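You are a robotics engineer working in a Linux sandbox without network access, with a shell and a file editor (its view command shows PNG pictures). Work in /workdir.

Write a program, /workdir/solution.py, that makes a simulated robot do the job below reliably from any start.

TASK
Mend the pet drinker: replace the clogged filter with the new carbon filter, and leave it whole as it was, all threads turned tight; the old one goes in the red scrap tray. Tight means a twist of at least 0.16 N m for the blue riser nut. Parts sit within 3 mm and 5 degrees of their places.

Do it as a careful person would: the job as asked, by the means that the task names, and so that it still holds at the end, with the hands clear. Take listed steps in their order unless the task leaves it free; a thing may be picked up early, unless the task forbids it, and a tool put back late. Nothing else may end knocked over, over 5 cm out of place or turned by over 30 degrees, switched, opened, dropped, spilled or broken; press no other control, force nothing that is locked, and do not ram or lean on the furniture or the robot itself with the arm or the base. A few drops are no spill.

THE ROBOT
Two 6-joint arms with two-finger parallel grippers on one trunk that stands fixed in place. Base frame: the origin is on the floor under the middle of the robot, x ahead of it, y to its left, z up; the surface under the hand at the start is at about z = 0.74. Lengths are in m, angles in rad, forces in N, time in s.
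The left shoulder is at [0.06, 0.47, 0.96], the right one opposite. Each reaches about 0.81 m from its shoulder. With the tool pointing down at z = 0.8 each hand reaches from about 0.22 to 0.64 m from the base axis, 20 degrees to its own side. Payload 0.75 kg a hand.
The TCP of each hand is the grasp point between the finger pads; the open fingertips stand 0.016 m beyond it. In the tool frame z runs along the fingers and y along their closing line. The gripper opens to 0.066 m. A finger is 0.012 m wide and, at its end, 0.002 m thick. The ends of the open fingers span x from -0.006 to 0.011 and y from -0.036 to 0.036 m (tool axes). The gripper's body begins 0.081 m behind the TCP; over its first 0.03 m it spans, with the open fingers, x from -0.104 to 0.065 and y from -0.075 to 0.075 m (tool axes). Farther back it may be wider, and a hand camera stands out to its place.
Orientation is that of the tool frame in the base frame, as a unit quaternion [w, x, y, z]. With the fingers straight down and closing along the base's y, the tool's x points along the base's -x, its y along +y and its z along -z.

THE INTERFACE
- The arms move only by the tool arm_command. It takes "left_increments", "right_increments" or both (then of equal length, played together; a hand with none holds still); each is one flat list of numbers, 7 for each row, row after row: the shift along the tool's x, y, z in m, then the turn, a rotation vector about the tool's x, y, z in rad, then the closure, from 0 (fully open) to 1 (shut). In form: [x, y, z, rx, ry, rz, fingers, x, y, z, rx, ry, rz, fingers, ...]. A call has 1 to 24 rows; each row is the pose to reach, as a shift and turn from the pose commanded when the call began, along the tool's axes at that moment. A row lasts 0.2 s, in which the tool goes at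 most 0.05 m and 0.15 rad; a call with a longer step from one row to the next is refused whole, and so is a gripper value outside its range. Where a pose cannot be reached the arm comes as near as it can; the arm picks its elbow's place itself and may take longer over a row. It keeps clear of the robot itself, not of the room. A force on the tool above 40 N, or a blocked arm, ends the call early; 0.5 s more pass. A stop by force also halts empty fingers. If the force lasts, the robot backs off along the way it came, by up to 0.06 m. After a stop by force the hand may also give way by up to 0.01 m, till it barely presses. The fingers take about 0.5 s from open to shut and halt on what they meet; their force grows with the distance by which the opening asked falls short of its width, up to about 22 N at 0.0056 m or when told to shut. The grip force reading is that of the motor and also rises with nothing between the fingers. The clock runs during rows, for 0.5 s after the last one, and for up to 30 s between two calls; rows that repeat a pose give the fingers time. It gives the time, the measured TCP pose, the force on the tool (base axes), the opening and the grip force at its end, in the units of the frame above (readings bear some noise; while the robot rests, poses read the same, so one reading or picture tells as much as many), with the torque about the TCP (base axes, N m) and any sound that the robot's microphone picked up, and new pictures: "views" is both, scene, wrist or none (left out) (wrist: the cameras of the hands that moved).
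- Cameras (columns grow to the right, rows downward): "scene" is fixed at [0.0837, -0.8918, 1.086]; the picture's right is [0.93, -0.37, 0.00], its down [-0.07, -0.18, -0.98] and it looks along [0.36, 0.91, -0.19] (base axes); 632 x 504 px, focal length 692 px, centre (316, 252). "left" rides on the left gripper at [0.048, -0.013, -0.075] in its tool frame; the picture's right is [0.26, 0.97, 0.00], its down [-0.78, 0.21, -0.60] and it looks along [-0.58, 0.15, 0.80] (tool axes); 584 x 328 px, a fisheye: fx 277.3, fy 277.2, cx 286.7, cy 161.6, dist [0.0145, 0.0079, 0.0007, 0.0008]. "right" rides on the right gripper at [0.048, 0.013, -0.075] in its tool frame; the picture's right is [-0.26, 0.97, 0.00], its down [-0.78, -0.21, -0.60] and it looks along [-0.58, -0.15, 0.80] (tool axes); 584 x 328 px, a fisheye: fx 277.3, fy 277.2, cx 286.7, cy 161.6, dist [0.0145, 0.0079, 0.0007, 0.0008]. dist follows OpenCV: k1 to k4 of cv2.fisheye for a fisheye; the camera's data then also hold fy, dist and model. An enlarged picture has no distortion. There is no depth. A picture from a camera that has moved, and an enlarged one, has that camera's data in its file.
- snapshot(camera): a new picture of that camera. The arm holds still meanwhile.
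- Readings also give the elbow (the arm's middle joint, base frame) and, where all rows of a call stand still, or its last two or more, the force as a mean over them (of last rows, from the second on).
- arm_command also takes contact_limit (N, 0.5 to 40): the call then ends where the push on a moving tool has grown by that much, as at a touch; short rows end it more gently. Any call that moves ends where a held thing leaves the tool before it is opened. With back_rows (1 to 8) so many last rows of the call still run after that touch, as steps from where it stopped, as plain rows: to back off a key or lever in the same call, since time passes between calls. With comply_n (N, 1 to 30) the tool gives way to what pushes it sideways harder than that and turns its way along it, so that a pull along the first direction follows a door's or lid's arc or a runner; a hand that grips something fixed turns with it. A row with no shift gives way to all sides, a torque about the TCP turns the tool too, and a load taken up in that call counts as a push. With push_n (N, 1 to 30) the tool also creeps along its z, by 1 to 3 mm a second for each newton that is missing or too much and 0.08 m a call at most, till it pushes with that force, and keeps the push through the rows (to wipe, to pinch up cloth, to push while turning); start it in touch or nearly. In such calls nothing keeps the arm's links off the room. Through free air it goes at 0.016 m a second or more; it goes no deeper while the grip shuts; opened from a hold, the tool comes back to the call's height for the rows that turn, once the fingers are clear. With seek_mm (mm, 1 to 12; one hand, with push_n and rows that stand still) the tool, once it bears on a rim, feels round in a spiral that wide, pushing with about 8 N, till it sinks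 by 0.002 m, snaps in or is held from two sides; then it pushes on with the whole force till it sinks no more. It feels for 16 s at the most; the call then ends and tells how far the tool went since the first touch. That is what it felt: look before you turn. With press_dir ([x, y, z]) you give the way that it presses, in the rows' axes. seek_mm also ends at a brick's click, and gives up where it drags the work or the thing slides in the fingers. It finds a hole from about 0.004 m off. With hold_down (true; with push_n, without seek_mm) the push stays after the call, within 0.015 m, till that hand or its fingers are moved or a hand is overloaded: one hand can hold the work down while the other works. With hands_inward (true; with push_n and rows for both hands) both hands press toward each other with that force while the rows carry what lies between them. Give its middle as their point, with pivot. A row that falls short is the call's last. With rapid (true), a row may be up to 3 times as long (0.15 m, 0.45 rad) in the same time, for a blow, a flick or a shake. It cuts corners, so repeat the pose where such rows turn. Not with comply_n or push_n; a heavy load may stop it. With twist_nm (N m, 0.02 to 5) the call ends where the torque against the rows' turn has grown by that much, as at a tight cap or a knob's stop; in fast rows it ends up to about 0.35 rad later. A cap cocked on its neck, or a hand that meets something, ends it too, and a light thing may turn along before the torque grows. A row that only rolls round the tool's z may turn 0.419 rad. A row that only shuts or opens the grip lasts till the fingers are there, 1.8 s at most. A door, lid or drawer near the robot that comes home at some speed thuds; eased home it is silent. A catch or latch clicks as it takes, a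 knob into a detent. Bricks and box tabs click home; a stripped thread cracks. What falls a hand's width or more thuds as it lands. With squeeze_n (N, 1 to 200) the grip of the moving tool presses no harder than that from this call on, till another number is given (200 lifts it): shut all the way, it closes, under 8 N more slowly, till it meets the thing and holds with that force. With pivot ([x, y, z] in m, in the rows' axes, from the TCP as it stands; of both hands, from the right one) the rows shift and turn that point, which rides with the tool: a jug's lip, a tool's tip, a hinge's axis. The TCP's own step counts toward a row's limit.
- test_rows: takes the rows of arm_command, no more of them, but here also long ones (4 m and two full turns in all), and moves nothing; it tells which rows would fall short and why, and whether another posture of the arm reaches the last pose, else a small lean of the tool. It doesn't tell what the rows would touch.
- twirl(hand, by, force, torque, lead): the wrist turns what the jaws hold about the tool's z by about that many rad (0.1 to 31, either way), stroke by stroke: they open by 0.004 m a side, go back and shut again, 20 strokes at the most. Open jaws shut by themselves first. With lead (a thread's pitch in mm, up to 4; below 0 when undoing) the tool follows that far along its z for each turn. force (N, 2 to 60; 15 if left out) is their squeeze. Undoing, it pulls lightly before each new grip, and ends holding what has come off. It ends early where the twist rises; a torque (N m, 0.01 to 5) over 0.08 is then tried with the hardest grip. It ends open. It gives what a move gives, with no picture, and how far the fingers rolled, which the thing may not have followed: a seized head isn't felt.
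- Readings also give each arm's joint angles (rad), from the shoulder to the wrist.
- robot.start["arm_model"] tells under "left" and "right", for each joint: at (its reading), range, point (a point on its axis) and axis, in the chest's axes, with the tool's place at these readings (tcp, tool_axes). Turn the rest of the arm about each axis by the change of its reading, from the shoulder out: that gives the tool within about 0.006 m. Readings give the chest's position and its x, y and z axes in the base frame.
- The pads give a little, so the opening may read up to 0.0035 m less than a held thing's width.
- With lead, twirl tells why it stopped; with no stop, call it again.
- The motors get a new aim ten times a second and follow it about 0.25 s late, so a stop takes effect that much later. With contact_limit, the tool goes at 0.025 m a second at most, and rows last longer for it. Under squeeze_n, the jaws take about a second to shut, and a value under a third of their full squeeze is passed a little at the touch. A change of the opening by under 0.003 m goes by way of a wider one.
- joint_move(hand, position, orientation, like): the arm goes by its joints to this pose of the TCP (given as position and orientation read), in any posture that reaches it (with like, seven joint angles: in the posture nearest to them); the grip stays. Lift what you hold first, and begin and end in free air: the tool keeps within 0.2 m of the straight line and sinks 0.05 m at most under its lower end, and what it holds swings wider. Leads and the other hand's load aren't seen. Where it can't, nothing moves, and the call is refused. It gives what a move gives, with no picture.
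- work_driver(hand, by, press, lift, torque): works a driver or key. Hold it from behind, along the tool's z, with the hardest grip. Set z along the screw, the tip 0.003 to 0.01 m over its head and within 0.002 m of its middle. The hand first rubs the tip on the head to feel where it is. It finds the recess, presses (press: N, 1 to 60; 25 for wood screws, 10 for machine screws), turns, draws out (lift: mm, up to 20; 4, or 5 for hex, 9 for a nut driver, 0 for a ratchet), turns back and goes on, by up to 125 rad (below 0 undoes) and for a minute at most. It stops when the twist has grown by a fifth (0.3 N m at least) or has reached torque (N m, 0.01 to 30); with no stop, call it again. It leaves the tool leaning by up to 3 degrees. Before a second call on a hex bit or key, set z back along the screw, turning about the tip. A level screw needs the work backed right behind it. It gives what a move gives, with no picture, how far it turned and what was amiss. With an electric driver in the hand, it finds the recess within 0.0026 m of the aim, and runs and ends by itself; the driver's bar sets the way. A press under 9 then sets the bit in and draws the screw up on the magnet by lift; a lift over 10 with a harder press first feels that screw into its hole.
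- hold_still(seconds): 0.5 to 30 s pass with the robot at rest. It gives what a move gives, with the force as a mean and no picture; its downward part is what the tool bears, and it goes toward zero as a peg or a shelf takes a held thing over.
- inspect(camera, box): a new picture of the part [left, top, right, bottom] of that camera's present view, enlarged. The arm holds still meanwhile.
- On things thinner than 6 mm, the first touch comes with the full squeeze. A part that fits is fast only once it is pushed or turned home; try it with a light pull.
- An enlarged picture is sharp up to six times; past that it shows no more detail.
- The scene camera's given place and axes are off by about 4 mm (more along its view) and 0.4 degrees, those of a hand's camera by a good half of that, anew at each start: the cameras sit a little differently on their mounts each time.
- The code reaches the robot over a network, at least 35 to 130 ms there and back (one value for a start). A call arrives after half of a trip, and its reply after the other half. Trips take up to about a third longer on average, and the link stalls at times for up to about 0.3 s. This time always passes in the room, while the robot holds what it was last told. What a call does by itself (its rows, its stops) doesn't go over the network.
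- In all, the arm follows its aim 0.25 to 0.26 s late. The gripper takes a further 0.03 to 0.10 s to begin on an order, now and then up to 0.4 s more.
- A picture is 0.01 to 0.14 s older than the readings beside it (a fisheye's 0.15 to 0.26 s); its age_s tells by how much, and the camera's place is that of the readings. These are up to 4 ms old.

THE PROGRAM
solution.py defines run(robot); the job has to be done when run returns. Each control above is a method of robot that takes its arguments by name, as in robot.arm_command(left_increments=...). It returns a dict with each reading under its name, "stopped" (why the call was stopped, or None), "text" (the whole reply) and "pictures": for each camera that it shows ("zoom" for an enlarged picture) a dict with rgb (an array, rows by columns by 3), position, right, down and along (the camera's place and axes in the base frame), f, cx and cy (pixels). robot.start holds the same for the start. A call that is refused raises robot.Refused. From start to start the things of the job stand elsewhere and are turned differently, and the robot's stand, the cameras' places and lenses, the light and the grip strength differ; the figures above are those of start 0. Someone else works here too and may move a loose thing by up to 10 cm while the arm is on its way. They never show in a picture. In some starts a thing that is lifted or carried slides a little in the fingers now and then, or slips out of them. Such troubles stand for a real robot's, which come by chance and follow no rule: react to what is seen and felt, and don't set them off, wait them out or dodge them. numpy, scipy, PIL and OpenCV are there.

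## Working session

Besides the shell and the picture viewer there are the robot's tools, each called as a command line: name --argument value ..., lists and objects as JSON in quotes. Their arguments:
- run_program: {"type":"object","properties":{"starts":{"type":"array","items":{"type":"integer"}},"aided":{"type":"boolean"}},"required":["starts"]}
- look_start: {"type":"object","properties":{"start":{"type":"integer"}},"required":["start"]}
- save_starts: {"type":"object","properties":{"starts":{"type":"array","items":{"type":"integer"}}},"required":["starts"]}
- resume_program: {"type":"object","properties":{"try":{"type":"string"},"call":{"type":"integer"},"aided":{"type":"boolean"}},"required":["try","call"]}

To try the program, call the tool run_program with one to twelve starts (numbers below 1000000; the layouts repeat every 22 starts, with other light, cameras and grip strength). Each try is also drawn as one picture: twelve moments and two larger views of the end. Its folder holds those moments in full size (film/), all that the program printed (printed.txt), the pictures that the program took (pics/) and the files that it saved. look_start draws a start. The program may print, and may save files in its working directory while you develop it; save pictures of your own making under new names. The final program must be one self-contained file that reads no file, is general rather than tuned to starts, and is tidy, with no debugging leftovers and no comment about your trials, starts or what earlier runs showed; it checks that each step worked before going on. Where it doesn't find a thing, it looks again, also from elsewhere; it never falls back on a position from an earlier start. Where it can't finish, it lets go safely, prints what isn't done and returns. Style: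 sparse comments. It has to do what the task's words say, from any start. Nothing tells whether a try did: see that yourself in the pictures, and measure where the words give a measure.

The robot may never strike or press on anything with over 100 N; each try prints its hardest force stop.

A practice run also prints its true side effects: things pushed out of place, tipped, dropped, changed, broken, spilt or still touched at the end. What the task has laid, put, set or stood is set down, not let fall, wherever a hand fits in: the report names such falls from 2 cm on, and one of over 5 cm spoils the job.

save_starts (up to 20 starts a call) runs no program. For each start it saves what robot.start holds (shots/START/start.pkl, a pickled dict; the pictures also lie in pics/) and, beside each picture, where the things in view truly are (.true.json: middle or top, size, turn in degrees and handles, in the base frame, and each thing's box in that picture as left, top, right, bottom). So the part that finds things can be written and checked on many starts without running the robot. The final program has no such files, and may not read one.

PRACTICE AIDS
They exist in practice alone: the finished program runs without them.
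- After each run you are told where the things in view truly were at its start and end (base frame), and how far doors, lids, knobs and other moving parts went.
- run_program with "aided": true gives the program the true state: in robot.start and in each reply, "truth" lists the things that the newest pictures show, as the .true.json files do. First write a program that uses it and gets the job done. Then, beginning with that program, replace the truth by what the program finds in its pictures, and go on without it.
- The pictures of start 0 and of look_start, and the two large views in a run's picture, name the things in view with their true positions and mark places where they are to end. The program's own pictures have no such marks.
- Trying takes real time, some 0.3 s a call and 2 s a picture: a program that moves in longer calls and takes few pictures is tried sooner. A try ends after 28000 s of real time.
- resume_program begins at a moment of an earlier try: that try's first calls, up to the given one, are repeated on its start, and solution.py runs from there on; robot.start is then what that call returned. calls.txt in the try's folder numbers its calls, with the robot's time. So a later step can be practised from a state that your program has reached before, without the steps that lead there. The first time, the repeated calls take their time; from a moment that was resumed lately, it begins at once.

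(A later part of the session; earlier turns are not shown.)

```bash
cd /workdir && cat src/d_job.py
```

```text
# The drinker's board, and the places on it that are tried first, from the drinker's axis.
BOARD_SPAN = np.array([(-0.195, -0.4), (0.135, 0.4)])
HANDOVER, TURNOVER = (-0.14, -0.08), (-0.03, 0.29)
PLACES = {CAP: (-0.11, 0.33), LEAF: (-0.04, 0.345), NUT: (0.04, 0.345), DISH: (0.04, 0.21), SIEVE: (-0.128, 0.195)}
LEANS = np.radians([0, 10, 17, 24, 31])
HOVER = RISER_TOP + 0.04
TRAY_FLOOR = BOARD + 4 * MM
DISH_FLOOR = DISH.seat + 3 * MM
LEAD = 2 * MM / (2 * np.pi)
THREAD = 12 * MM
WRIST = 2.85
TIGHT = 0.26


class Job:
    def __init__(self, robot):
        self.robot = robot
        self.left, self.right = Arm(robot, 'left'), Arm(robot, 'right')
        self.stack, self.loose, self.yaws = [OLD, SIEVE, DISH, NUT, LEAF, CAP], {}, {}
        self.tank = self.middle = self.dish_yaw = self.busy = None
        self.tank_turn, self.cap_axis = 0.0, UP
        self.to_do = [(self.remove, part) for part in self.stack[::-1]] + [(self.scrap, OLD)]
        self.to_do += [(self.fit, part) for part in (NEW, SIEVE, DISH, NUT, LEAF, CAP)] + [(self.scrap, OLD)]

    # Room to move

    def obstacles(self, but=None):
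        """Everything on the board, as upright tubes: middle, inner radius, outer radius and top."""
        places = [(part, place) for part, place in self.loose.items() if part is not but]
        things = []
        if self.tank is not None:
            places += [(part, at(self.tank, part.seat)) for part in self.stack + [TANK]]
            things += [(self.tank, 0, 7 * MM, RISER_TOP)]
        for part, place in places:
            things += [(place, part.hollow, part.radius, place[2] + part.height)]
            if part.hollow:
                things += [(place, 0, part.radius, place[2] + 3 * MM)]
                things += [(place, 0, part.hub / 2, place[2] + part.height * (part.hub > 0))]
        return things

    def lowest(self, points, p, gap, but=None):
        """The least height of the TCP over p at which these points, given from it, touch nothing."""
        z = BOARD - points[:, 2].min()
        for middle, inner, outer, top in self.obstacles(but):
            distance = np.linalg.norm(points[:, :2] + p[:2] - middle[:2], axis=1)
            over = (distance > inner - gap) & (distance < outer + gap)
            if over.any():
                z = max(z, top - points[over, 2].min())
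        return z

    def rest(self, arm):
        side = np.sign(arm.shoulder[1])
        self.travel(arm, np.array([0.42, side * 0.45, 0.97]), posture())

    def travel(self, arm, p, R):
        """Goes to the pose over everything in the way, and no higher than that takes."""
        other, self.busy = self.busy, None
        if other not in (None, arm):
            self.rest(other)
        self.busy = arm
        spin = UP * (yaw_of(R) - arm.yaw)
        tip = rotvec(rot(-spin) @ R @ arm.R.T)
        count = int(max(flat(arm.p, p) / 0.028, np.linalg.norm(spin + tip) / 0.11)) + 2
        poses = [(arm.p + (p - arm.p) * k, rot(spin * k) @ rot(tip * k) @ arm.R) for k in np.linspace(0, 1, count)]
        heights, room = [], 0.016 if arm.held else 0.022
        for p1, R1 in poses:
            points = hand_points(arm.opening if arm.held else FULL_OPENING) @ R1.T
            if arm.held:
                underside = np.concatenate([circle(arm.held.radius * k, -arm.droop * k, 24) for k in (0, 0.3, 0.65, 1)])
                points = np.r_[points, R1 @ arm.foot + underside]
            heights.append(max(self.lowest(points, p1, room + 0.008, arm.held) + room, BOARD + 0.025 - points[:, 2].min()))
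        heights = maximum_filter1d(heights, 3)
        heights[0], heights[-1] = max(heights[0], arm.p[2]), max(heights[-1], p[2])
        heights = np.minimum(np.maximum.accumulate(heights), np.maximum.accumulate(heights[::-1])[::-1])
        heights = np.maximum(heights, [p1[2] for p1, _ in poses])
        poses = [(at(p1, z), R1) for (p1, R1), z in zip(poses, heights)]
        arm.move(poses[0], *poses, poses[-1], (p, R), step=0.035, closure=None if arm.held else 0)

    def grip_pose(self, part, place, R):
        lean = np.hypot(*R[:2, 2])
        return place + UP * (part.tips + (4 + 4 * lean) * MM) - R @ [8 * MM * lean, 0, TIP - 4 * MM]

    def hold(self, arm, part, place, lean=0.0, slack=0.0):
        """An orientation in which the hand can work on the part at that place, or None."""
        outward = np.arctan2(*(place - arm.shoulder)[1::-1])
        farther = rot(UP * outward)[:, 0] * slack
        yaws = np.radians([0, 20, -20, 40, -40, 65, -65, 90, -90, 115, -115]) + (outward if lean else 0)
        if part is CAP and abs(self.cap_axis[2]) < 0.5:
            yaws = wrap(np.arctan2(*self.cap_axis[1::-1]) + np.array([0, np.pi]))
        for yaw in yaws if lean >= 0 else [np.pi / 2]:
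            R = posture(yaw, lean)
            p, points = self.grip_pose(part, place, R), hand_points(part.hub + 0.022) @ R.T
            if (abs(yaw) < 2.2 and self.lowest(points[points[:, 2] > 0], p, 0.008 + slack / 2, part) < p[2] - 0.004
                    and self.lowest(points, p, 0.001 + slack / 2, part) < p[2] + 0.004
                    and p[0] + points[:, 0].max() + slack < self.middle[0] + BOARD_SPAN[1, 0] + 0.06):
                if np.hypot(*p[:2]) < 0.22 + slack or not all(arm.reaches(p + farther + UP * up, R) for up in (0, 0.05)):
                    return None
                if arm.joints_for(p - farther, R, arm.zero)[4] > 0.2:  # A straight wrist spins about.
                    return R
        return None

    def leans(self, arm, part, *places, slack=0.005):
        """The leans with which the hand can work at all these places, least first."""
        return (lean for lean in LEANS if all(self.hold(arm, part, place, lean, slack) is not None for place in places))

    def serves(self, arm, part, place, slack=0.005):
        """The lean with which that hand can take the part from there to where it belongs, or None."""
        if arm is self.left:
            return None if self.hold(arm, part, place, 0, slack) is None else 0.0
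        return next(self.leans(arm, part, place, at(self.loose[TRAY], TRAY_FLOOR), slack=slack), None)

    def free_spot(self, part, arm, lean=0.0, taker=None):
        """A place where this hand can put the part down and from which the taker can carry on."""
        low, high = self.middle + BOARD_SPAN + np.array([[1], [-1]]) * (0.35 * part.radius + 0.01)
        grid = np.mgrid[low[0]:high[0]:0.005, low[1]:high[1]:0.005].reshape(2, -1).T
        for hand in arm, taker or arm:
            grid = grid[np.linalg.norm(grid - hand.shoulder[:2], axis=1) < (0.575 if hand is self.left else 0.635)]
        wish = self.middle + (PLACES.get(part, HANDOVER) if taker is not self.right else HANDOVER)
        grid = grid[np.argsort(np.linalg.norm(grid - wish, axis=1))]
        gaps = np.min([np.linalg.norm(grid - middle[:2], axis=1) - radius for middle, _, radius, _ in self.obstacles(part)], axis=0)
        for gap in 0.014, 0.008:
            spots = grid[gaps > part.radius + gap]
            while len(spots):
                spot = at(spots[0], BOARD)
                if (self.hold(arm, part, spot, lean, 0.01) is not None
                        and (not taker or self.serves(taker, part, spot, 0.012) is not None)):
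                    return spot
                spots = spots[np.linalg.norm(spots - spots[0], axis=1) > 0.012]
        return None

    # Looking

    def sight(self, view, part, near, spread=0.015, rise=0.012):
        if part in self.stack and part is not CAP:
            view.hide(at(self.tank, 0) + np.r_[circle(7 * MM, part.seat + part.height), circle(7 * MM, RISER_TOP)])
        found = see(view, part, near, spread, rise)
        if not found or found.p[0] > self.middle[0] + BOARD_SPAN[1, 0] + 0.03:
            return None
        if part is CAP:
            self.cap_axis = found.axis
        return found

    def search(self, part, hint, levels=(BOARD,)):
        """Looks over the board from place to place, beginning at the hint."""
        places = self.middle + np.array([(x, y) for x in (-0.15, -0.02, 0.1) for y in np.arange(-0.36, 0.4, 0.18)])
        order = np.linalg.norm(places - hint[:2], axis=1) + (places[:, 1] * hint[1] < 0)
        for place in [hint[:2], *places[np.argsort(order)]]:
            arm = min(self.left, self.right, key=lambda a: flat(place, a.shoulder))
            out = place - [0.04, 0] - arm.shoulder[:2]
            p = arm.shoulder[:2] + out * min(1, 0.52 / np.linalg.norm(out))
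            self.travel(arm, at(p * max(1, 0.25 / np.linalg.norm(p)), 0.95), posture())
            view = arm.look(toward=at(place, BOARD))
            areas = [(at(place, z), 0.2) if z < OLD.seat else (at(self.tank, z), TANK.radius) for z in levels]
            sightings = filter(None, (self.sight(view, part, *area, 0.03) for area in areas))
            found = max(sightings, key=lambda s: s.support, default=None)
            if found:
                level = min(levels, key=lambda z: abs(z - found.p[2]))
                return at(found.p, max(found.p[2], BOARD) if found.tilt > 10 else level)
        raise Trouble(f'the {part.name} is nowhere to be seen')

    def see_tank(self, view, spread=0.015):
        """Measures where the drinker stands, by its dish if that is on. Tells whether it was seen."""
        dish = DISH not in self.loose and self.sight(view, DISH, at(self.tank, DISH.seat), spread, 0.015)
        found = dish or DISH not in self.stack and self.sight(view, TANK, at(self.tank, BOARD), spread, 0.015)
        if dish and self.dish_yaw is not None:
            self.tank_turn += wrap(dish.yaw - self.dish_yaw, 2 * np.pi / DISH.fold)
        if found:
            self.tank, self.dish_yaw = found.p[:2], dish.yaw if dish else None
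        return bool(found)

    def over_tank(self):
        """Takes the empty left hand over the riser and measures its place from there."""
        arm = self.left
        for _ in range(5):
            if flat(arm.p, self.tank) > 4 * MM or abs(arm.p[2] - HOVER) > 0.008 or abs(arm.yaw) > 0.1 or arm.closure:
                self.travel(arm, at(self.tank, HOVER), posture())
            view = arm.look()
            if not self.see_tank(view, 0.12):
                self.tank = self.search(TANK, self.tank)[:2]
            elif flat(arm.p, self.tank) < 6 * MM:
                return view
        raise Trouble('the drinker cannot be made out')

    def over(self, arm, part, lean=0.0):
        """Takes the empty hand over a loose part and measures its place from there."""
        for _ in range(6):
            place = self.loose[part]
            R = self.hold(arm, part, place, lean)
            if R is None:
                raise Setback(f'the {part.name} has to be reached in another way')
            self.travel(arm, self.grip_pose(part, place, R) + UP * 0.04, R)
            arm.find_mount()
            view = arm.look()
            found = self.sight(view, part, place, 0.04, 0.02) or self.sight(view, part, place, 0.12, 0.02)
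            if not found:
                arm.move((arm.p + UP * 0.05, R))
                found = self.sight(arm.look(), part, place, 0.14, 0.02)
                if found:
                    self.loose[part] = at(found.p, place[2])
                else:
                    self.locate(part)
                if part in self.stack:
                    raise Setback(f'the {part.name} is on the riser')
                continue
            alone = all(flat(found.p, p) > part.radius + other.radius or other in (part, TRAY) for other, p in self.loose.items())
            if arm is self.right and part.edge is whiteness and place[2] == BOARD and found.tilt < 9 and alone:
                self.loose[part] = arm.level(found, BOARD)
                if found.tilt < 1.5 and flat(found.p, place) < 0.012:
                    return self.loose[part], R
                continue
            self.loose[part] = at(found.p, place[2])
            if flat(found.p, place) < 0.012:
                height = np.clip(found.p[2], place[2] - 0.012, place[2] + (0.02 if part.fold else 1.5 * MM))
                axis = found.axis if part.fold and found.tilt > 3 else UP
                place, arm.droop = at(found.p, height) + (axis - UP) * part.height, part.radius * np.hypot(*axis[:2])
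                return place, arm.tipped(self.grip_pose(part, place, R), R, np.cross(UP, axis))
        raise Setback(f'the {part.name} does not keep its place')

    def over_tray(self, R, height):
        """Takes the right hand over the tray and measures its place from there."""
        arm = self.right
        for _ in range(3):
            tray = self.loose[TRAY]
            self.travel(arm, self.grip_pose(OLD, at(tray, TRAY_FLOOR), R) + UP * height, R)
            view = arm.look()
            found = self.sight(view, TRAY, tray, 0.04, 0.025)
            self.loose[TRAY] = at(found.p, BOARD) if found else self.search(TRAY, tray)
            if found and flat(found.p, tray) < 0.015:
                return view
        raise Setback('the tray does not keep its place')

    def locate(self, part):
        """Finds a part that is not where it was thought to be."""
        hint = self.loose.pop(part, self.tank)
        self.stack = [other for other in self.stack if other is not part]
        if flat(hint, self.tank) < 0.2:
            self.travel(self.left, at(self.tank, HOVER), posture())
            view = self.left.look()
            self.see_tank(view, 0.04)
            if self.sight(view, part, at(self.tank, part.seat + 0.005), 0.006, 0.013):
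                return self.stack.append(part)
        levels = [BOARD, DISH_FLOOR if DISH in self.stack else part.seat + 0.02] + [BOARD + TRAY.height] * (part in (OLD, NEW))
        self.loose[part] = self.search(part, hint, levels)

    def in_hand(self, arm, view=None):
        """Measures how the held part sits in the fingers."""
        found = see(view or arm.look(), arm.held, arm.load, 0.01, 0.012)
        if found:
            arm.foot = arm.R.T @ (found.p - arm.p)
        return found

    def survey(self):
        arm = self.left
        found = see(arm.view_of(self.robot.start['pictures']['left']), DISH, at(arm.p, DISH.seat), 0.45, 0.035)
        self.rest(self.right)
        for y in (0.1, 0.25, 0.0, 0.4):
            if not found:
                self.travel(arm, np.array([0.3, y, 1.03]), posture())
                found = see(arm.look(), DISH, at(arm.p, DISH.seat), 0.45, 0.035)
        if not found:
            raise Trouble('the drinker is nowhere to be seen')
        self.tank = self.middle = arm.level(found, DISH.seat)[:2]
        for _ in range(5):
            self.travel(arm, at(self.tank, HOVER), posture())
            arm.find_mount()
            view = arm.look()
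            sightings = (self.sight(view, DISH, at(self.tank, DISH.seat + z), 0.12, 0.03) for z in (0, 0.012, -0.012))
            found = next(filter(None, sightings), None)
            if found:
                self.tank = self.middle = arm.level(found, DISH.seat)[:2]
                if arm.mounted and found.tilt < 0.7 and abs(found.p[2] - DISH.seat) < 2 * MM and flat(arm.p, self.tank) < 0.01:
< truncated lines 274-340 >
...."""
        arm, spot = self.left, at(self.middle + TURNOVER, BOARD)
        for _ in range(6):
            place, R = self.over(arm, CAP)
            if self.cap_axis[2] > 0.5:
                return
            if self.cap_axis[2] < -0.5 and flat(place, spot) < 0.025:
                place, R = self.over(arm, CAP, -0.6)
            self.grip(arm, CAP, place + UP * 1.5 * MM, R)
            R = posture(np.pi / 2, 0.86) if self.cap_axis @ R[:, 0] < -0.4 else posture(-np.pi / 2)
            arm.foot = arm.R.T @ (place + UP * CAP_MIDDLE - arm.p) - R.T @ UP * CAP.radius
            self.travel(arm, spot + UP * 0.02 - R @ arm.foot, R)
            arm.lower(spot - UP * 2 * MM, beyond=0, contact_limit=10)
            self.loose[CAP] = spot
            self.let_go(arm, arm.p[2] + 0.05)
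        raise Setback('the cap does not stand up')

    # The nut

    def regrip_nut(self, wrist, z):
        """Rolls the open hand to that wrist angle and grips the nut about its axis. Returns the nut's height."""
        arm = self.left
        arm.set_jaws(0.052)
        arm.roll(wrist - arm.q[5])
        view = arm.look()
        if not self.see_tank(view):
            raise Setback('the drinker is not where it was')
        nut = self.sight(view, NUT, at(self.tank, z), 0.006)
        if nut and abs(nut.p[2] - z) > 2.5 * MM:
            z = float(np.clip(nut.p[2], NUT.seat, NUT.seat + THREAD))
        arm.settle(self.grip_pose(NUT, at(self.tank, z), DOWN), posture(arm.yaw), across=1.2 * MM, height=2.5 * MM)
        arm.grasp(NUT)
        arm.held = None
        return z

    def unscrew(self, z):
        arm = self.left
        arm.held, straight = None, arm.q[5]
        if z > NUT.seat:  # A nut that has fallen on its thread binds unless it is first turned in a little.
            arm.roll(-0.8, step=0.2, twist_nm=0.15)
        arm.roll(straight + 0.6 - arm.q[5], step=0.08)
        z += 0.6 * LEAD
        for _ in range(12):
            last = z + (straight + WRIST) * LEAD > NUT.seat + THREAD + 0.5 * MM and arm.q[5] < straight
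            turn = (straight if last else WRIST) - arm.q[5]
            arm.roll(turn, rise=0.8 * turn * LEAD, twist_nm=0.25)
            if arm.stopped:
                raise Setback('the nut does not turn')
            z += turn * LEAD
            if last:
                low = arm.p[2]
                arm.move((arm.p + UP * 0.006, arm.R), step=0.002, touching=True)
                if arm.push > -7 and arm.p[2] > low + 2 * MM:
                    arm.held = NUT
                    return
                arm.move((at(arm.p, low), arm.R), step=0.003, touching=True)
                z -= 2 * MM
            z += self.regrip_nut(-WRIST, min(z, NUT.seat + THREAD)) - min(z, NUT.seat + THREAD)
        raise Setback('the nut does not come off')

    def tighten(self):
        arm = self.left
        nut = self.sight(self.over_tank(), NUT, at(self.tank, NUT.seat + THREAD / 2), 0.006)
        if not nut:
            self.locate(NUT)
            raise Setback('the nut is not on the riser')
        z = float(np.clip(nut.p[2] + MM, NUT.seat, NUT.seat + THREAD))
        arm.move((self.grip_pose(NUT, at(self.tank, z), DOWN) + UP * 2 * MM, DOWN), closure=0.2, step=0.012)
        free = [0.08]
        for _ in range(12):
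            z = self.regrip_nut(WRIST, z)
            arm.move((arm.p - UP * 2 * MM, arm.R), touching=True)
            while arm.q[5] > 0.1 - WRIST:
                slow = z < NUT.seat + 4 * MM
                before, turn = arm.q[5], max(-WRIST - arm.q[5], -1.45 if slow else -6)
                arm.roll(turn, rise=turn * LEAD, step=0.066 if slow else 0.3, twist_nm=0.11)
                z = max(z + (arm.q[5] - before) * LEAD, NUT.seat)
                if not arm.stopped and arm.twist < np.median(free) + 0.08:
                    free.append(arm.twist)
                elif self.cinch(np.median(free) + TIGHT, z):
                    self.let_go(arm, HOVER)
                    return arm.roll(-arm.yaw)
        raise Setback('the nut does not go tight')

    def cinch(self, twist, z):
        """Turns on in small steps until the wrist reads that twist. Tells whether it did."""
        arm = self.left
        if arm.q[5] < 0.9 - WRIST:
            self.regrip_nut(0, z)
        arm.move((arm.p - UP * 2 * MM, arm.R), touching=True)
        turn, readings = self.tank_turn, []
        for step in range(14):
            arm.roll(-0.055)
            readings.append(arm.twist)
            if arm.twist > twist + 0.03 or (step and min(readings[-2:]) > twist - 0.02):
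                arm.roll(-0.18, step=0.045)  # The reading is rough, so this leaves a margin.
                return True
            if step >= 4 and max(readings) < twist - TIGHT + 0.07:
                return False
            if step % 3 == 2:
                self.see_tank(arm.look())
                if abs(self.tank_turn - turn) > 0.2:
                    break
        return np.median(readings[-3:]) > twist - 0.07

    # The steps of the job

    def remove(self, part):
        arm = self.left
        if part not in self.stack:
            if flat(self.loose[part], self.tank) < TANK.radius + part.radius:
                self.pass_on(part, self.left)
            return
        found = self.sight(self.over_tank(), part, at(self.tank, part.seat + 0.005), 0.006, 0.013)
        if not found:
            self.locate(part)
            raise Setback(f'the {part.name} is not seen on the riser')
        self.yaws.setdefault(NEW if part is OLD else part, found.yaw - self.tank_turn)
        z = part.seat if part is CAP or found.p[2] < part.seat + 4.5 * MM else found.p[2]
        self.grip(arm, part, at(self.tank, z), DOWN)
        if part is NUT:
            self.unscrew(z)
        self.stack.remove(part)
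        self.dish_yaw = self.dish_yaw if DISH in self.stack else None
        arm.move((arm.p + UP * 0.008, arm.R), step=0.003)
        self.draw_off()
        self.park(arm)

    def draw_off(self):
        """Lifts the held part clear of the riser."""
        arm = self.left
        for _ in range(4):
            if arm.load[2] > RISER_TOP + 0.007:
                return
            arm.move((at(self.tank, RISER_TOP + 0.013) - arm.R @ arm.foot, arm.R), step=0.005, touching=True, contact_limit=9)
        raise Setback(f'the {arm.held.name} does not come off the riser')

    def scrap(self, part):
        arm = self.right
        for _ in range(3):
            tray = at(self.loose[TRAY], TRAY_FLOOR)
            R = self.hold(arm, part, tray, next(self.leans(arm, part, tray), 0))
            if R is None:
                raise Trouble('the tray is out of reach')
            if flat(self.loose[part], tray) < 0.03:
                found = self.sight(self.over_tray(R, 0.07), part, at(self.loose[TRAY], TRAY_FLOOR), 0.02, 0.02)
                if found and found.tilt < 10:
                    return
            if self.serves(arm, part, self.loose[part]) is None:
                if NEW not in self.stack:  # There is more room once the new filter is in.
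                    return self.to_do.insert(2, self.to_do[0])
                self.pass_on(part, arm)
            self.over(arm, part, self.serves(arm, part, self.loose[part], 0) or 0)
            self.over_tray(R, 0.07)
            lean = self.serves(arm, part, self.loose[part])
            if lean is not None:
                self.take(arm, part, lean)
                self.lay_in_tray(lean)
        raise Setback('the clogged filter does not lie flat in the tray')

    def lay_in_tray(self, lean):
        arm, tray = self.right, self.loose[TRAY]
        R = self.hold(arm, OLD, at(tray, TRAY_FLOOR), lean)
        if R is None:
            raise Setback('the tray has to be reached in another way')
        self.travel(arm, at(tray, TRAY_FLOOR + 0.045) - R @ arm.foot, R)
        view = arm.hide_load(arm.look())
        found = self.sight(view, TRAY, tray, 0.04, 0.025) or self.sight(view, TRAY, tray, 0.12, 0.025)
        if found and flat(found.p, tray) > 0.012:
            self.loose[TRAY] = at(found.p, BOARD)
            raise Setback('the tray is not where it was')
        self.set_down(arm, at(tray, TRAY_FLOOR), R)

    def work_in(self, top, shift):
        """Feels the held part's bore onto the riser, whose tip it meets at that height. Tells whether it went on."""
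        arm, z = self.left, top - 2 * MM
        for radius in np.array([1.5, 2, 2.5, 3, 3.5]) * MM:
            arm.circle_down(at(self.tank + shift, z), radius)
            if arm.load[2] < top - 4.5 * MM or arm.push > 7:
                break
            z = min(z, arm.load[2]) - 3 * MM if arm.push < 3 else arm.load[2] - 2 * MM
        return arm.load[2] < top - 4.5 * MM

    def slip_on(self, part, found):
        """Puts the held part over the riser and lowers it to its seat."""
        arm = self.left
        yaw = wrap(self.yaws[part] + self.tank_turn - found.yaw + arm.yaw, 2 * np.pi / part.fold) if found and part.fold else 0
        R, top = posture(yaw), RISER_TOP - part.mouth
        self.travel(arm, at(self.tank, top + 0.012) - R @ arm.foot, R)
        for shift in np.array([(0, 0), (0, 0), (-2.5, 0), (2.5, 0), (0, 2.5), (0, -2.5)]) * MM:
            view = arm.look()
            found = self.in_hand(arm, view)
            if found and part.fold and found.tilt > 2.5:
                if found.tilt > 12:
                    raise Setback(f'the {part.name} sits askew in the fingers')
                R = rot(np.cross(found.axis, UP)) @ arm.R
            if DISH in self.stack and not self.see_tank(arm.hide_load(view)):
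                raise Setback('the drinker is not where it was')
            arm.settle(at(self.tank + shift, top + 0.006) - R @ arm.foot, R, across=1.8 * MM, height=3 * MM)
            if self.work_in(top, shift):
                break
            arm.move((at(arm.p, arm.p[2] + top + 0.01 - arm.load[2]), R), step=0.005)
        else:
            raise Setback(f'the {part.name} does not go on the riser')
        seat = part.seat + (THREAD if part is NUT else 0)
        for _ in range(3):
            if arm.load[2] > seat + 0.012:
                arm.move((at(self.tank, seat + 0.005) - arm.R @ arm.foot, arm.R), step=0.008, touching=True, contact_limit=12)
        if part is CAP:
            self.press_cap()
        elif arm.load[2] < seat + 0.012:
            arm.lower(at(arm.load, seat - 0.003), firm=5, beyond=0)
        if arm.load[2] > seat + 0.005:
            raise Setback(f'the {part.name} sticks on the riser')
        self.loose.pop(part, None)
        self.stack.append(part)
        self.let_go(arm, HOVER)

    def press_cap(self):
        """Presses harder and harder, until the cap has snapped on or has left the riser."""
        arm = self.left
        for _ in range(14):
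            astray = np.linalg.norm(arm.load - at(self.tank, CAP.seat)) > 5.5 * MM
            if astray or arm.push > (10 if 'snap' in arm.told else 24):
                break
            arm.roll(0, rise=-3 * MM)
        arm.send([(arm.aim + arm.q) / 2, arm.q])
        if 'snap' not in arm.told:
            raise Setback('the cap does not snap on')

    def seated(self, part):
        found = self.sight(self.over_tank(), part, at(self.tank, part.seat + 0.003), 0.006, 0.015)
        if part is CAP:
            return found and 'snap' in self.left.told
        return found and found.tilt < 4 and found.p[2] < part.seat + (4.5 if part is NUT else 3) * MM

    def fit(self, part):
        arm = self.left
        arm.told = ''
        if part not in self.stack:
            if self.serves(arm, part, self.loose[part]) is None:
                self.pass_on(part, arm)
            if part is CAP and self.cap_axis[2] < 0.5:
                self.right_cap()
            if self.busy is not arm or flat(arm.p, self.tank) > 0.01:
                self.over_tank()
            self.slip_on(part, self.take(arm, part))
        if part is NUT:
            self.tighten()
        if not self.seated(part):
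            self.remove(part)
            raise Setback(f'the {part.name} was not seated')

    def free_hand(self):
        """Puts down or lets go of what the working hand holds, and lifts it clear."""
        arm = self.busy
        if arm.held:
            on_riser = flat(arm.p, self.tank) < 0.02
            if on_riser:
                self.draw_off()
            else:
                arm.move((arm.p + UP * 0.02, arm.R), step=0.01)
            self.park(arm, LEANS[np.argmin(np.abs(LEANS - np.arccos(-arm.R[2, 2])))] * (not on_riser))
        else:
            arm.set_jaws(min(FULL_OPENING, max(arm.opening + 0.014, 0.03)))
            arm.move((at(arm.p, max(arm.p[2], min(arm.p[2] + 0.06, HOVER))), arm.R), step=0.015)
            if abs(arm.q[5]) > 2:
                arm.roll(-arm.q[5])

    def persist(self, step, part):
        failed, lost = False, None
        for _ in range(8):
            try:
                if failed:
                    self.free_hand()
                if lost is not None:
                    self.loose[part] = lost
                    self.locate(part)
                    lost = None
                return step(part)
            except Setback as setback:
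                failed = True
                lost = self.busy.load if isinstance(setback, Slip) else lost
                print(f'{setback}: trying again')
        raise Trouble(f'the {part.name} gave trouble too often')

    def run(self):
        self.survey()
        while self.to_do:
            try:
                self.persist(*self.to_do[0])
            except Trouble:
                if self.to_do[0] not in self.to_do[1:]:
                    raise
                self.free_hand()
            self.to_do.pop(0)
        self.rest(self.busy)
        if flat(self.tank, self.middle) > 0.045:
            print('The drinker has been pushed from its place and is not put back.')

    def put_back(self):
        if self.left.held and flat(self.left.p, self.tank) < 0.02:
            self.slip_on(self.left.held, None)

    def leave_load(self):
        """Lowers what could not be put away until it bears on something, and lets go."""
        arm = self.busy
        if arm.held:
            arm.lower(at(arm.load, BOARD), contact_limit=15)
            self.let_go(arm, arm.p[2] + 0.05)

    def give_up(self, reason):
        for action in (self.free_hand, self.put_back, self.leave_load, lambda: self.rest(self.busy)) if self.busy else ():
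            with suppress(Trouble, self.robot.Refused):
                action()
        steps = dict.fromkeys(f'{step.__name__} the {part.name}' for step, part in self.to_do)
        print(f'Not finished, as {reason}. Not done: {", ".join(steps) or "moving the hands clear"}.')


def run(robot):
    job = Job(robot)
    try:
        job.run()
        print('The drinker is mended.')
    except (Trouble, robot.Refused) as reason:
        job.give_up(reason)
```

```bash
cd /workdir && cp my/final_040.py solution.py && sed -n 270,345p src/d_job.py; cat my/flip.py; diff my/src_040/c_see.py src/c_see.py; diff my/src_040/d_job.py src/d_job.py
```

```text
            found = next(filter(None, sightings), None)
            if found:
                self.tank = self.middle = arm.level(found, DISH.seat)[:2]
                if arm.mounted and found.tilt < 0.7 and abs(found.p[2] - DISH.seat) < 2 * MM and flat(arm.p, self.tank) < 0.01:
                    break
        for part, side in (NEW, (-0.1, -0.18)), (TRAY, (0.0, -0.3)):
            self.loose[part] = self.search(part, self.middle + side)
        for lean in islice(self.leans(self.right, NEW, self.loose[NEW], slack=0.02), 1):
            with suppress(Setback):
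                self.over(self.right, NEW, lean)

    # Handling

    def grip(self, arm, part, place, R):
        p = self.grip_pose(part, place, R)
        arm.move((at(p, arm.p[2]), R), (p + UP * 0.008, R), closure=1 - (part.hub + 0.02) / FULL_OPENING, step=0.015)
        arm.move((p + UP * MM, R), step=0.004)
        arm.settle(p, R)
        arm.grasp(part)
        arm.foot = arm.R.T @ (place - arm.p)

    def take(self, arm, part, lean=0.0):
        place, R = self.over(arm, part, lean)
        self.grip(arm, part, place, R)
        arm.move((arm.p + UP * 0.02, arm.R), step=0.007)
        return self.in_hand(arm)

    def let_go(self, arm, z):
        arm.set_jaws(arm.opening + 0.014)
        arm.move((at(arm.p, z), arm.R), step=0.015)
        arm.set_jaws(FULL_OPENING)
        arm.droop = 0.0

    def set_down(self, arm, spot, R):
        part = arm.held
        self.travel(arm, spot + UP * 0.04 - R @ arm.foot, R)
        found = self.in_hand(arm)
        if found and part.fold and 3 < found.tilt < 20:
            R = arm.tipped(spot - R @ arm.foot, arm.R, np.cross(found.axis, UP))
        arm.move((spot + UP * 0.009 - R @ arm.foot, R), step=0.012)
        arm.settle(spot + UP * 0.009 - R @ arm.foot, R, across=2 * MM, height=4 * MM)
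        arm.lower(spot - UP * 3 * MM, beyond=0, contact_limit=15)
        self.loose[part] = at(arm.load, spot[2])
        self.let_go(arm, arm.p[2] + 0.04)
        found = self.sight(arm.look(), part, self.loose[part])
        if not found:
            raise Setback(f'the {part.name} is not where it was put')
        self.loose[part] = at(found.p, spot[2])

    def park(self, arm, lean=0.0, spot=None):
        """Puts the held part down on a free place of the board."""
        part = arm.held
        for taker in self.right if part is OLD else self.left, arm if arm is self.left else None, None:
            spot = self.free_spot(part, arm, lean, taker) if spot is None else spot
        R = None if spot is None else self.hold(arm, part, spot, lean)
        if R is None:
            raise Trouble(f'there is no room for the {part.name}')
        self.set_down(arm, spot, R)

    def pass_on(self, part, taker):
        """Moves a part to where the taker can use it."""
        for arm in sorted((self.left, self.right), key=lambda a: a is not self.left):
            for lean in self.leans(arm, part, self.loose[part], slack=0.003):
                spot = self.free_spot(part, arm, lean, taker)
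                if spot is not None:
                    self.take(arm, part, lean)
                    return self.park(arm, lean, spot)
        raise Trouble(f'the {part.name} cannot be reached or passed on')

    def right_cap(self):
        """Stands a fallen cap up again, by a quarter turn at a time."""
        arm, spot = self.left, at(self.middle + TURNOVER, BOARD)
        for _ in range(6):
            place, R = self.over(arm, CAP)
            if self.cap_axis[2] > 0.5:
                return
def tumble(self):
    arm, spot = self.left, at(self.middle + TURNOVER, BOARD)
    place, R = self.over(arm, CAP, -0.6)
    self.grip(arm, CAP, place + UP * 1.5 * MM, R)
    R = posture(np.pi / 2, 0.86)
    arm.foot = arm.R.T @ (place + UP * CAP_MIDDLE - arm.p) - R.T @ UP * CAP.radius
    self.travel(arm, spot + UP * 0.02 - R @ arm.foot, R)
    arm.lower(spot - UP * 2 * MM, beyond=0, contact_limit=10)
    if not NOW.get('shot'):
        NOW['shot'] = 1; self.robot.snapshot(camera='scene')
    self.loose[CAP] = spot
    self.let_go(arm, arm.p[2] + 0.05)
    self.over(arm, CAP)
def shift(self, to, yaw):
    arm = self.left
    self.grip(arm, CAP, *self.over(arm, CAP))
    spot, R = at(self.middle + to, BOARD), posture(yaw)
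    self.travel(arm, spot + UP * 0.02 - R @ arm.foot, R)
    arm.lower(spot - UP * 2 * MM, beyond=0, contact_limit=10)
    self.loose[CAP] = spot
    self.let_go(arm, arm.p[2] + 0.05)
def trials(self, part):
    rng = np.random.default_rng(int(abs(self.robot.start['left_position'][0]) * 1e4))
    for turns in 1, 2, 1:
        _persist(self, self.remove, CAP)
        say('TRIAL', turns)
        shift(self, TURNOVER, 0)
        for _ in range(turns): tumble(self)
        shift(self, rng.uniform((-.12, .19), (.03, .34)), rng.uniform(-2, 2))
        self.cap_axis = UP
        self.locate(CAP)
        t = NOW['t']; say('READY')
        print('[tilt %s]' % TRUTH['orange spout cap']['tilt'], end=' ')
        _persist(self, self.fit, CAP)
        print('ok', TRUTH['orange spout cap']['centre'][2], '%.0fs' % (NOW['t'] - t), end=' ')
_init = Job.__init__
def init(self, robot):
    _init(self, robot)
    self.to_do = [(self.trials, CAP)]
Job.trials = trials
Job.__init__ = init
Job.persist = lambda self, step, part: step(part)
3c3
< BOARD, RISER_TOP = 0.749, 0.895
---
> BOARD, RISER_TOP, CAP_MIDDLE = 0.749, 0.895, 0.01
224a225,248
> def see_cap(view, near, spread):
>     """The cap, whichever way up it lies on the level of near, or None. Its axis points to its head."""
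>     mask, ways = (ORANGE(view.smooth) > 0.2).astype(np.uint8), circle(1, 0)[:, :2]
>     body, best, least = CAP.rings.reshape(-1, 3)[::2] - UP * CAP.height / 2, None, 0.7 * MM
>     for contour in cv2.findContours(mask, cv2.RETR_LIST, cv2.CHAIN_APPROX_NONE)[0]:
>         uv = contour[:, 0]
>         middle = view.on_level(uv.mean(0), near[2] + CAP_MIDDLE)
>         if len(uv) < 40 or flat(middle, near) > spread or not view.shows(uv).all():
>             continue
>         for turn in [(0, 0, 0), (np.pi, 0, 0), *circle(np.pi / 2, 0, 72)]:
>             misses = (uv @ ways.T).max(0) - (view.project(body @ rot(turn).T + middle) @ ways.T).max(0)
>             shift = 2 * misses @ ways / len(ways)
>             misses = (misses - ways @ shift) / view.scale(middle)
>             miss = misses.std() + 0.25 * abs(misses.mean())
>             if miss < least:
>                 place = view.on_level(view.project(middle) + shift, middle[2])
>                 best, least = np.r_[at(place, near[2]), turn], miss
>     if best is not None and abs(rot(best[3:])[2, 2]) > 0.5:
>         rings = best[:3] + [circle(r * MM, CAP.height) for r in (3.5, 8.5)]
>         bore, rim = np.median(sample(view.smooth[..., 0], view.project(rings)), axis=1)
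>         best[3] = np.pi * (bore < 0.7 * rim)
>     return None if best is None else Sighting(best, 1 - 0.5 * least / MM)
> 
> 
227a252,254
>     fallen = part is CAP and near[2] < NUT.seat and see_cap(view, near, spread)
>     if fallen and fallen.tilt > 45:
>         return fallen
5c5
< HANDOVER = (-0.14, -0.08)
---
> HANDOVER, TURNOVER = (-0.14, -0.08), (-0.03, 0.29)
23c23
<         self.tank_turn = 0.0
---
>         self.tank_turn, self.cap_axis = 0.0, UP
89c89,92
<         for yaw in np.radians([0, 20, -20, 40, -40, 65, -65, 90, -90, 115, -115]) + (outward if lean else 0):
---
>         yaws = np.radians([0, 20, -20, 40, -40, 65, -65, 90, -90, 115, -115]) + (outward if lean else 0)
>         if part is CAP and abs(self.cap_axis[2]) < 0.5:
>             yaws = wrap(np.arctan2(*self.cap_axis[1::-1]) + np.array([0, np.pi]))
>         for yaw in yaws if lean >= 0 else [np.pi / 2]:
136c139,143
<         return found if found and found.p[0] < self.middle[0] + BOARD_SPAN[1, 0] + 0.03 else None
---
>         if not found or found.p[0] > self.middle[0] + BOARD_SPAN[1, 0] + 0.03:
>             return None
>         if part is CAP:
>             self.cap_axis = found.axis
>         return found
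331a339,356
>     def right_cap(self):
>         """Stands a fallen cap up again, by a quarter turn at a time."""
>         arm, spot = self.left, at(self.middle + TURNOVER, BOARD)
>         for _ in range(6):
>             place, R = self.over(arm, CAP)
>             if self.cap_axis[2] > 0.5:
>                 return
>             if self.cap_axis[2] < -0.5 and flat(place, spot) < 0.025:
>                 place, R = self.over(arm, CAP, -0.6)
>             self.grip(arm, CAP, place + UP * 1.5 * MM, R)
>             R = posture(np.pi / 2, 0.86) if self.cap_axis @ R[:, 0] < -0.4 else posture(-np.pi / 2)
>             arm.foot = arm.R.T @ (place + UP * CAP_MIDDLE - arm.p) - R.T @ UP * CAP.radius
>             self.travel(arm, spot + UP * 0.02 - R @ arm.foot, R)
>             arm.lower(spot - UP * 2 * MM, beyond=0, contact_limit=10)
>             self.loose[CAP] = spot
>             self.let_go(arm, arm.p[2] + 0.05)
>         raise Setback('the cap does not stand up')
> 
556a582,583
>             if part is CAP and self.cap_axis[2] < 0.5:
>                 self.right_cap()
```

```bash
cd /workdir && cat src/b_arm.py; for d in runs/042_*; do echo $d; cat $d/printed.txt | head -40; done
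```

```text
JOINTS = [0, 1, 3, 4, 5, 6]
PLAY = np.array([4, 10.5, 7, 1.2, 2.3, 4.5]) * 1e-3
ELBOW_STEP = 0.05  # An elbow that bends faster lets the hand dip.
# Outline of the fingertips in the left hand's camera, from each finger's inner face, in mm.
FINGER_EDGES = {
    -1: [((10.25, -7.3, 3.6), (10.25, -3.3, 7.3)), ((7.0, 0, 16), (-0.2, 0, 16)), ((-1.9, 0, 14), (-3.45, 0, -3))],
    1: [((10.25, 2.6, 7.6), (10.25, 7.3, 4.15)), ((-0.2, 0, 16), (7.0, 0, 16)), ((-5.15, 0, -1.5), (-2.05, 0, 14))],
}
FINGER_HULL = np.array([(9, 0, 16), (-2, 0, 16), (10.5, 0, 10), (10.5, 36, -23), (-7, 0, -40), (-7, 30, -50)]) * MM


def hand_points(opening):
    """Points on the underside of the hand, in the tool frame."""
    body = [(x, y, -81) for x in np.linspace(-104, 65, 9) for y in np.linspace(-75, 75, 8)]
    camera = [(x, y, -68) for x in (40, 65) for y in (-25, 0, 25)]
    fingers = [(x, side * (opening / MM / 2 + 3 + min(42, 0.68 * up)), 16 - up)
               for x in (-6, 11) for side in (-1, 1) for up in range(0, 90, 10)]
    return np.array(body + camera + fingers + [(0, 0, 16)]) * MM


def yaw_of(R):
    return float(np.arctan2(-R[0, 1], R[1, 1]))


def posture(yaw=0.0, lean=0.0):
    """The tool pointing down, turned by yaw, with its fingers leaning forward."""
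    return rot([0, 0, yaw]) @ rot([0, -lean, 0]) @ DOWN


class Arm:
    """One arm, moved in corrected coordinates and with the joints' friction allowed for."""

    def __init__(self, robot, side):
        self.robot, self.side = robot, side
        start = robot.start
        model = start['arm_model'][side]
        chest = np.array(start['chest position'])
        self.zero = np.array(model['at'])[JOINTS]
        self.limits = np.array(model['range'])[JOINTS]
        self.points = np.array(model['point'])[JOINTS] + chest
        self.axes = np.array(model['axis'])[JOINTS]
        self.axes /= np.linalg.norm(self.axes, axis=1, keepdims=True)
        self.home = np.array(model['tcp']) + chest, orthonormal(np.array(model['tool_axes']).T)
        self.shoulder = self.points[1]
        self.turn_error, self.shift_error = np.eye(3), np.zeros(3)
        self.held, self.foot, self.droop = None, None, 0.0
        self.closure, self.mounted, self.told = 0.0, False, ''
        self.read(start)
        self.aim = self.q.copy()
        picture = start['pictures'][side]
        self.camera_R = self.read_R.T @ camera_axes(picture)
        self.camera_t = self.read_R.T @ (picture['position'] - self.read_p)
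        self.lens = View(picture, self.camera_R, self.camera_t)

    def read(self, reply):
        self.stopped = reply['stopped']
        self.told += reply['text']
        self.q = np.array(reply[self.side + '_joint angles'])[JOINTS]
        self.read_p = np.array(reply[self.side + '_position'])
        self.read_R = Rotation.from_quat(np.roll(reply[self.side + '_orientation'], -1)).as_matrix()
        self.opening = reply[self.side + '_opening']
        self.push, self.twist = reply[self.side + '_ft_force'][2], reply[self.side + '_ft_torque'][2]

    @property
    def p(self):
        return self.read_p + self.shift_error

    @property
    def R(self):
        return self.turn_error @ self.read_R

    @property
    def yaw(self):
        return yaw_of(self.R)

    @property
    def load(self):
        """Where the foot of the held part is."""
        return self.p + self.R @ self.foot

    def forward(self, q):
        R, t, axes, points = np.eye(3), np.zeros(3), [], []
        for axis, point, turn in zip(self.axes, self.points, rot(self.axes * (q - self.zero)[:, None])):
            axes.append(R @ axis)
            points.append(R @ point + t)
            t, R = t + R @ (point - turn @ point), R @ turn
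        p = R @ self.home[0] + t
        return p, R @ self.home[1], np.r_[np.cross(axes, p - np.array(points)).T, np.array(axes).T]

    def joints_for(self, p, R, q):
        p, R = p - self.shift_error, self.turn_error.T @ R
        low, high = self.limits[:, 0] + 0.03, self.limits[:, 1] - 0.03
        low[2] = 0.25
        weight = np.array([1, 1, 1, 0.1, 0.1, 0.1])
        for _ in range(25):
            p1, R1, J = self.forward(q)
            error, J = np.r_[p - p1, rotvec(R @ R1.T)] * weight, J * weight[:, None]
            if np.abs(error).max() < 2e-5:
                break
            damped = J.T @ J + 2e-5 * np.eye(6)
            step = np.linalg.solve(damped, J.T @ error)
            stuck = ((q <= low) & (step < 0)) | ((q >= high) & (step > 0))
            step = np.linalg.solve(damped + np.diag(1e3 * stuck), J.T @ error)
            q = np.clip(q + step * min(1, 0.3 / np.abs(step).max()), low, high)
        return q

    def reaches(self, p, R):
        q = self.joints_for(p, R, self.zero)
        p1, R1, _ = self.forward(q)
        short, askew = np.linalg.norm([p1 + self.shift_error - p, rotvec(self.turn_error @ R1 @ R.T)], axis=1)
        return q[2] > 0.5 and short < MM and askew < 0.01

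    def tipped(self, p, R, turn):
        """The orientation R with as much of the turn as the arm can manage at p."""
        return next((R1 for R1 in rot(np.outer([1, 0.7, 0.4], turn)) @ R if self.reaches(p, R1)), R)

    def command(self, rows, **options):
        self.read(self.robot.arm_command(**{self.side + '_increments': [float(x) for x in np.ravel(rows)]}, **options))
        if self.stopped:
            self.aim = self.q.copy()
        if self.held and (self.opening < self.held.hub - 6 * MM or 'left the tool' in (self.stopped or '')):
            part, self.held = self.held, None
            raise Slip(f'the {part.name} slipped out of the fingers')

    def send(self, aims, closure=None, **options):
        """Plays joint aims as rows of arm_command."""
        self.closure = self.closure if closure is None else closure
        for first in range(0, len(aims), 24):
            p0, R0, _ = self.forward(self.aim)
            poses = [self.forward(q) for q in aims[first:first + 24]]
            self.aim = aims[first:first + 24][-1].copy()
            self.command([[*(R0.T @ (p - p0)), *rotvec(R0.T @ R), self.closure] for p, R, _ in poses], **options)
            if self.stopped:
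                return

    def follow(self, path, closure=None, touching=False, **options):
        """Runs along joint positions; each joint's aim leads it by its friction."""
        before, last, aim = self.q.copy(), self.q, self.aim.copy()
        way, aims = np.zeros(6), []
        for q in path:
            going = np.abs(q - last) > 7e-4
            way = np.where(going, np.sign(q - last), way)
            last = np.where(going, q, last)
            goal = np.where(way == 0, aim, last + way * PLAY)
            (p0, R0, _), (p1, R1, _) = self.forward(aim), self.forward(goal)
            count = int(max(np.linalg.norm(p1 - p0) / 0.045, np.linalg.norm(rotvec(R1 @ R0.T)) / 0.14)) + 1
            aims += [aim + (goal - aim) * (k + 1) / count for k in range(count)]
            aim = goal
        self.send(aims + [aim], closure, **options)
        if touching:
            return
        if self.stopped:
            raise Setback(f'the {self.side} hand met something')
        moved = (self.q - before) * way > 2.5e-3
        likely = np.where(moved, self.q + way * PLAY, np.clip(self.aim, self.q - PLAY, self.q + PLAY))
        self.aim += (likely - self.aim) * (0.9 if np.abs(last - before).max() > 0.1 else 0.6)

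    def move(self, *poses, step=0.03, **options):
        """Goes along straight lines through the poses."""
        q, path = self.q, []
        p0, R0, _ = self.forward(q)
        offset = p0 - self.read_p
        p0, R0 = self.p, self.turn_error @ R0
        for p1, R1 in poses:
            turn = rotvec(R1 @ R0.T)
            count = int(max(np.linalg.norm(p1 - p0) / step, np.linalg.norm(turn) / 0.12)) + 1
            for k in np.arange(1, count + 1) / count:
                before, q = q, self.joints_for(p0 + (p1 - p0) * k + offset, rot(turn * k) @ R0, q)
                path += list(np.linspace(before, q, int(abs(q[2] - before[2]) / ELBOW_STEP) + 2)[1:])
            p0, R0 = p1, R1
        self.follow(path, **options)

    def settle(self, p, R, across=MM, height=1.5 * MM):
        """Small corrections, for which the hand may lean a little."""
        weight = 1 / np.array([0.3 * MM, 0.3 * MM, 0.5 * height, 0.015, 0.015, 0.01])
        firmness = np.diag(1 / np.array([3e-3, 3e-3, 3e-3, 0.01, 0.015, 0.05]) ** 2)
        for _ in range(4):
            error = np.r_[p - self.p, rotvec(R @ self.R.T)]
            if self.push > 15 or np.hypot(*error[:2]) < across and abs(error[2]) < height and np.abs(error[3:]).max() < 0.025:
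                return
            error[2] *= abs(error[2]) > height
            if np.linalg.norm(error[:3]) > 4 * MM or np.abs(error[3:]).max() > 0.04:
                self.move((self.p + error[:3], R))
                continue
            J = self.forward(self.q)[2] * weight[:, None]
            self.follow([self.q + 0.8 * np.linalg.solve(J.T @ J + firmness, J.T @ (error * weight))])

    def lower(self, place, firm=4.0, beyond=2 * MM, **options):
        """Lowers the held part's foot to the place, or until it bears on something. Tells whether it bears."""
        R, z = self.R, place[2]
        for _ in range(4):
            self.move((at(place, z - beyond) - R @ self.foot, R), step=0.003 + (self.load[2] - z) / 12, touching=True, **options)
            if self.push > firm or self.stopped:
                return True
            if self.load[2] < place[2]:
                break
            z -= max(self.load[2] - place[2], 1.5 * MM)
        return False

    def circle_down(self, place, radius):
        """Lowers the held part's foot to the place while the wrist moves it round in small circles."""
        q, foot = self.q, self.R @ self.foot
        p, R, J = self.forward(q)
        wrist = (J[:3] + np.cross(J[3:].T, foot).T)[:2, 3:5]
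        path = []
        for k, z in enumerate(np.linspace(self.load[2], place[2], 24)[1:], 1):
            q = self.joints_for(at(place, z) - foot + p - self.read_p, self.turn_error @ R, q)
            sway = np.linalg.solve(wrist, radius * np.array([np.cos(0.9 * k), np.sin(0.9 * k)]))
            path.append(q + np.r_[0, 0, 0, sway, 0] * (k < 23))
        self.follow(path, touching=True)

    def roll(self, angle, rise=0.0, step=0.3, **options):
        """Turns the wrist alone, anticlockwise as seen from above."""
        count = int(abs(angle) / step) + 1
        p, R, _ = self.forward(self.aim)
        self.aim = self.joints_for(p + self.shift_error - R[:, 2] * rise, self.turn_error @ R, self.aim)
        self.aim[5] += angle
        shares = np.r_[np.arange(1, count + 1) / count, 1]
        self.command([[0, 0, -rise * k, 0, 0, -angle * k, self.closure] for k in shares], **options)

    def set_jaws(self, opening):
        self.held = None
        self.send([self.aim], float(np.clip(1 - opening / FULL_OPENING, 0, 1)))

    def grasp(self, part):
        self.set_jaws(0)
        if abs(self.opening - part.hub) > 3 * MM:
            raise Setback(f'the fingers did not close on the {part.name}')
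        self.held = part

    def view_of(self, picture):
        view = View(picture, self.R @ self.camera_R, self.p + self.R @ self.camera_t)
        for sign in (-1, 1):
            view.hide(self.p + (FINGER_HULL + [0, self.opening / 2, 0]) * [1, sign, 1] @ self.R.T)
        return view

    def picture(self, box):
        if self.q[2] < 0.55:  # A nearly straight arm takes a moment to come to rest.
            self.read(self.robot.hold_still(seconds=1.2))
        reply = self.robot.inspect(camera=self.side, box=[int(x) for x in box])
        self.told += reply['text']
        return reply['pictures']['zoom']

    def look(self, toward=None):
        box = np.array(WIDE)
        if toward is not None:
            column = self.lens.project(self.R.T @ (toward - self.p))[0]
            box[[0, 2]] += int(np.clip(column - box[[0, 2]].mean(), -box[0], self.lens.grey.shape[1] - box[2]))
        return self.view_of(self.picture(box))

    def hide_load(self, view):
        view.hide(self.load + np.r_[circle(self.held.radius, 0), circle(self.held.radius, 0.7 * self.held.height)])
        return view

    def level(self, found, z):
        """Corrects the readings by a part that is known to lie level at the height z."""
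        fix = rot(np.cross(found.axis, UP))
        p = self.p + fix @ (found.p - self.p)
        self.turn_error = fix @ self.turn_error
        self.shift_error[2] += z - p[2]
        return at(p, z)

    def find_mount(self):
        """Finds the camera's place on the hand from the open fingertips in its picture."""
        if self.mounted:
            return
        mirror = np.array([1, 1 if self.side == 'left' else -1, 1])
        view = View(self.picture(CLOSE_UP), self.camera_R, self.camera_t)
        points, ahead = [], []
        for sign, edges in FINGER_EDGES.items():
            for a, b in np.array(edges) * MM + [0, sign * self.opening / 2, 0]:
                points += [(a + (b - a) * k) * mirror for k in np.linspace(0, 1, 10)]
                ahead += [(b - a) * mirror * 0.01] * 10
        points = np.array(points)
        normals = unit_normals(view.project(points + ahead) - view.project(points)) * mirror[1]
        dark = -np.log(cv2.GaussianBlur(view.grey, (0, 0), 0.8) + 60)
        shifts = np.mgrid[-11:11.1:0.7, -9:9.1:0.7, -14:14.1:1.4].reshape(3, -1).T * MM
        uv = view.project(points - shifts[:, None])
        shift = shifts[np.argmax((sample(dark, uv - 3 * normals) - sample(dark, uv + 3 * normals)).sum(1))]
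        for reach in (5, 3):
            uv = view.project(points - shift)
            offsets, strength = find_edges(-view.grey, uv, normals, reach)
            good = strength > 12
            if good.mean() < 0.7:
                return
            found = uv + offsets[:, None] * normals
            fit = least_squares(lambda s: ((view.project(points - s * MM) - found) * normals).sum(1)[good],
                                shift / MM, loss='soft_l1', f_scale=0.5)
            shift = fit.x * MM
        if np.median(np.abs(fit.fun)) < 1.2:
            self.camera_t, self.mounted = self.camera_t + shift, True
runs/042_start66048
[tilt 96] the fingers did not close on the cap: trying again
ok 0.896 156s [tilt 180] the fingers did not close on the cap: trying again
ok 0.896 138s [tilt 96] ok 0.896 72s The drinker is mended.
runs/042_start66053
[tilt 96] ok 0.896 124s [tilt 180] the fingers did not close on the cap: trying again
ok 0.896 120s [tilt 96] ok 0.896 70s The drinker is mended.
runs/042_start66060
[tilt 96] ok 0.896 149s [tilt 180] the fingers did not close on the cap: trying again
ok 0.896 125s [tilt 96] ok 0.896 63s The drinker is mended.
```

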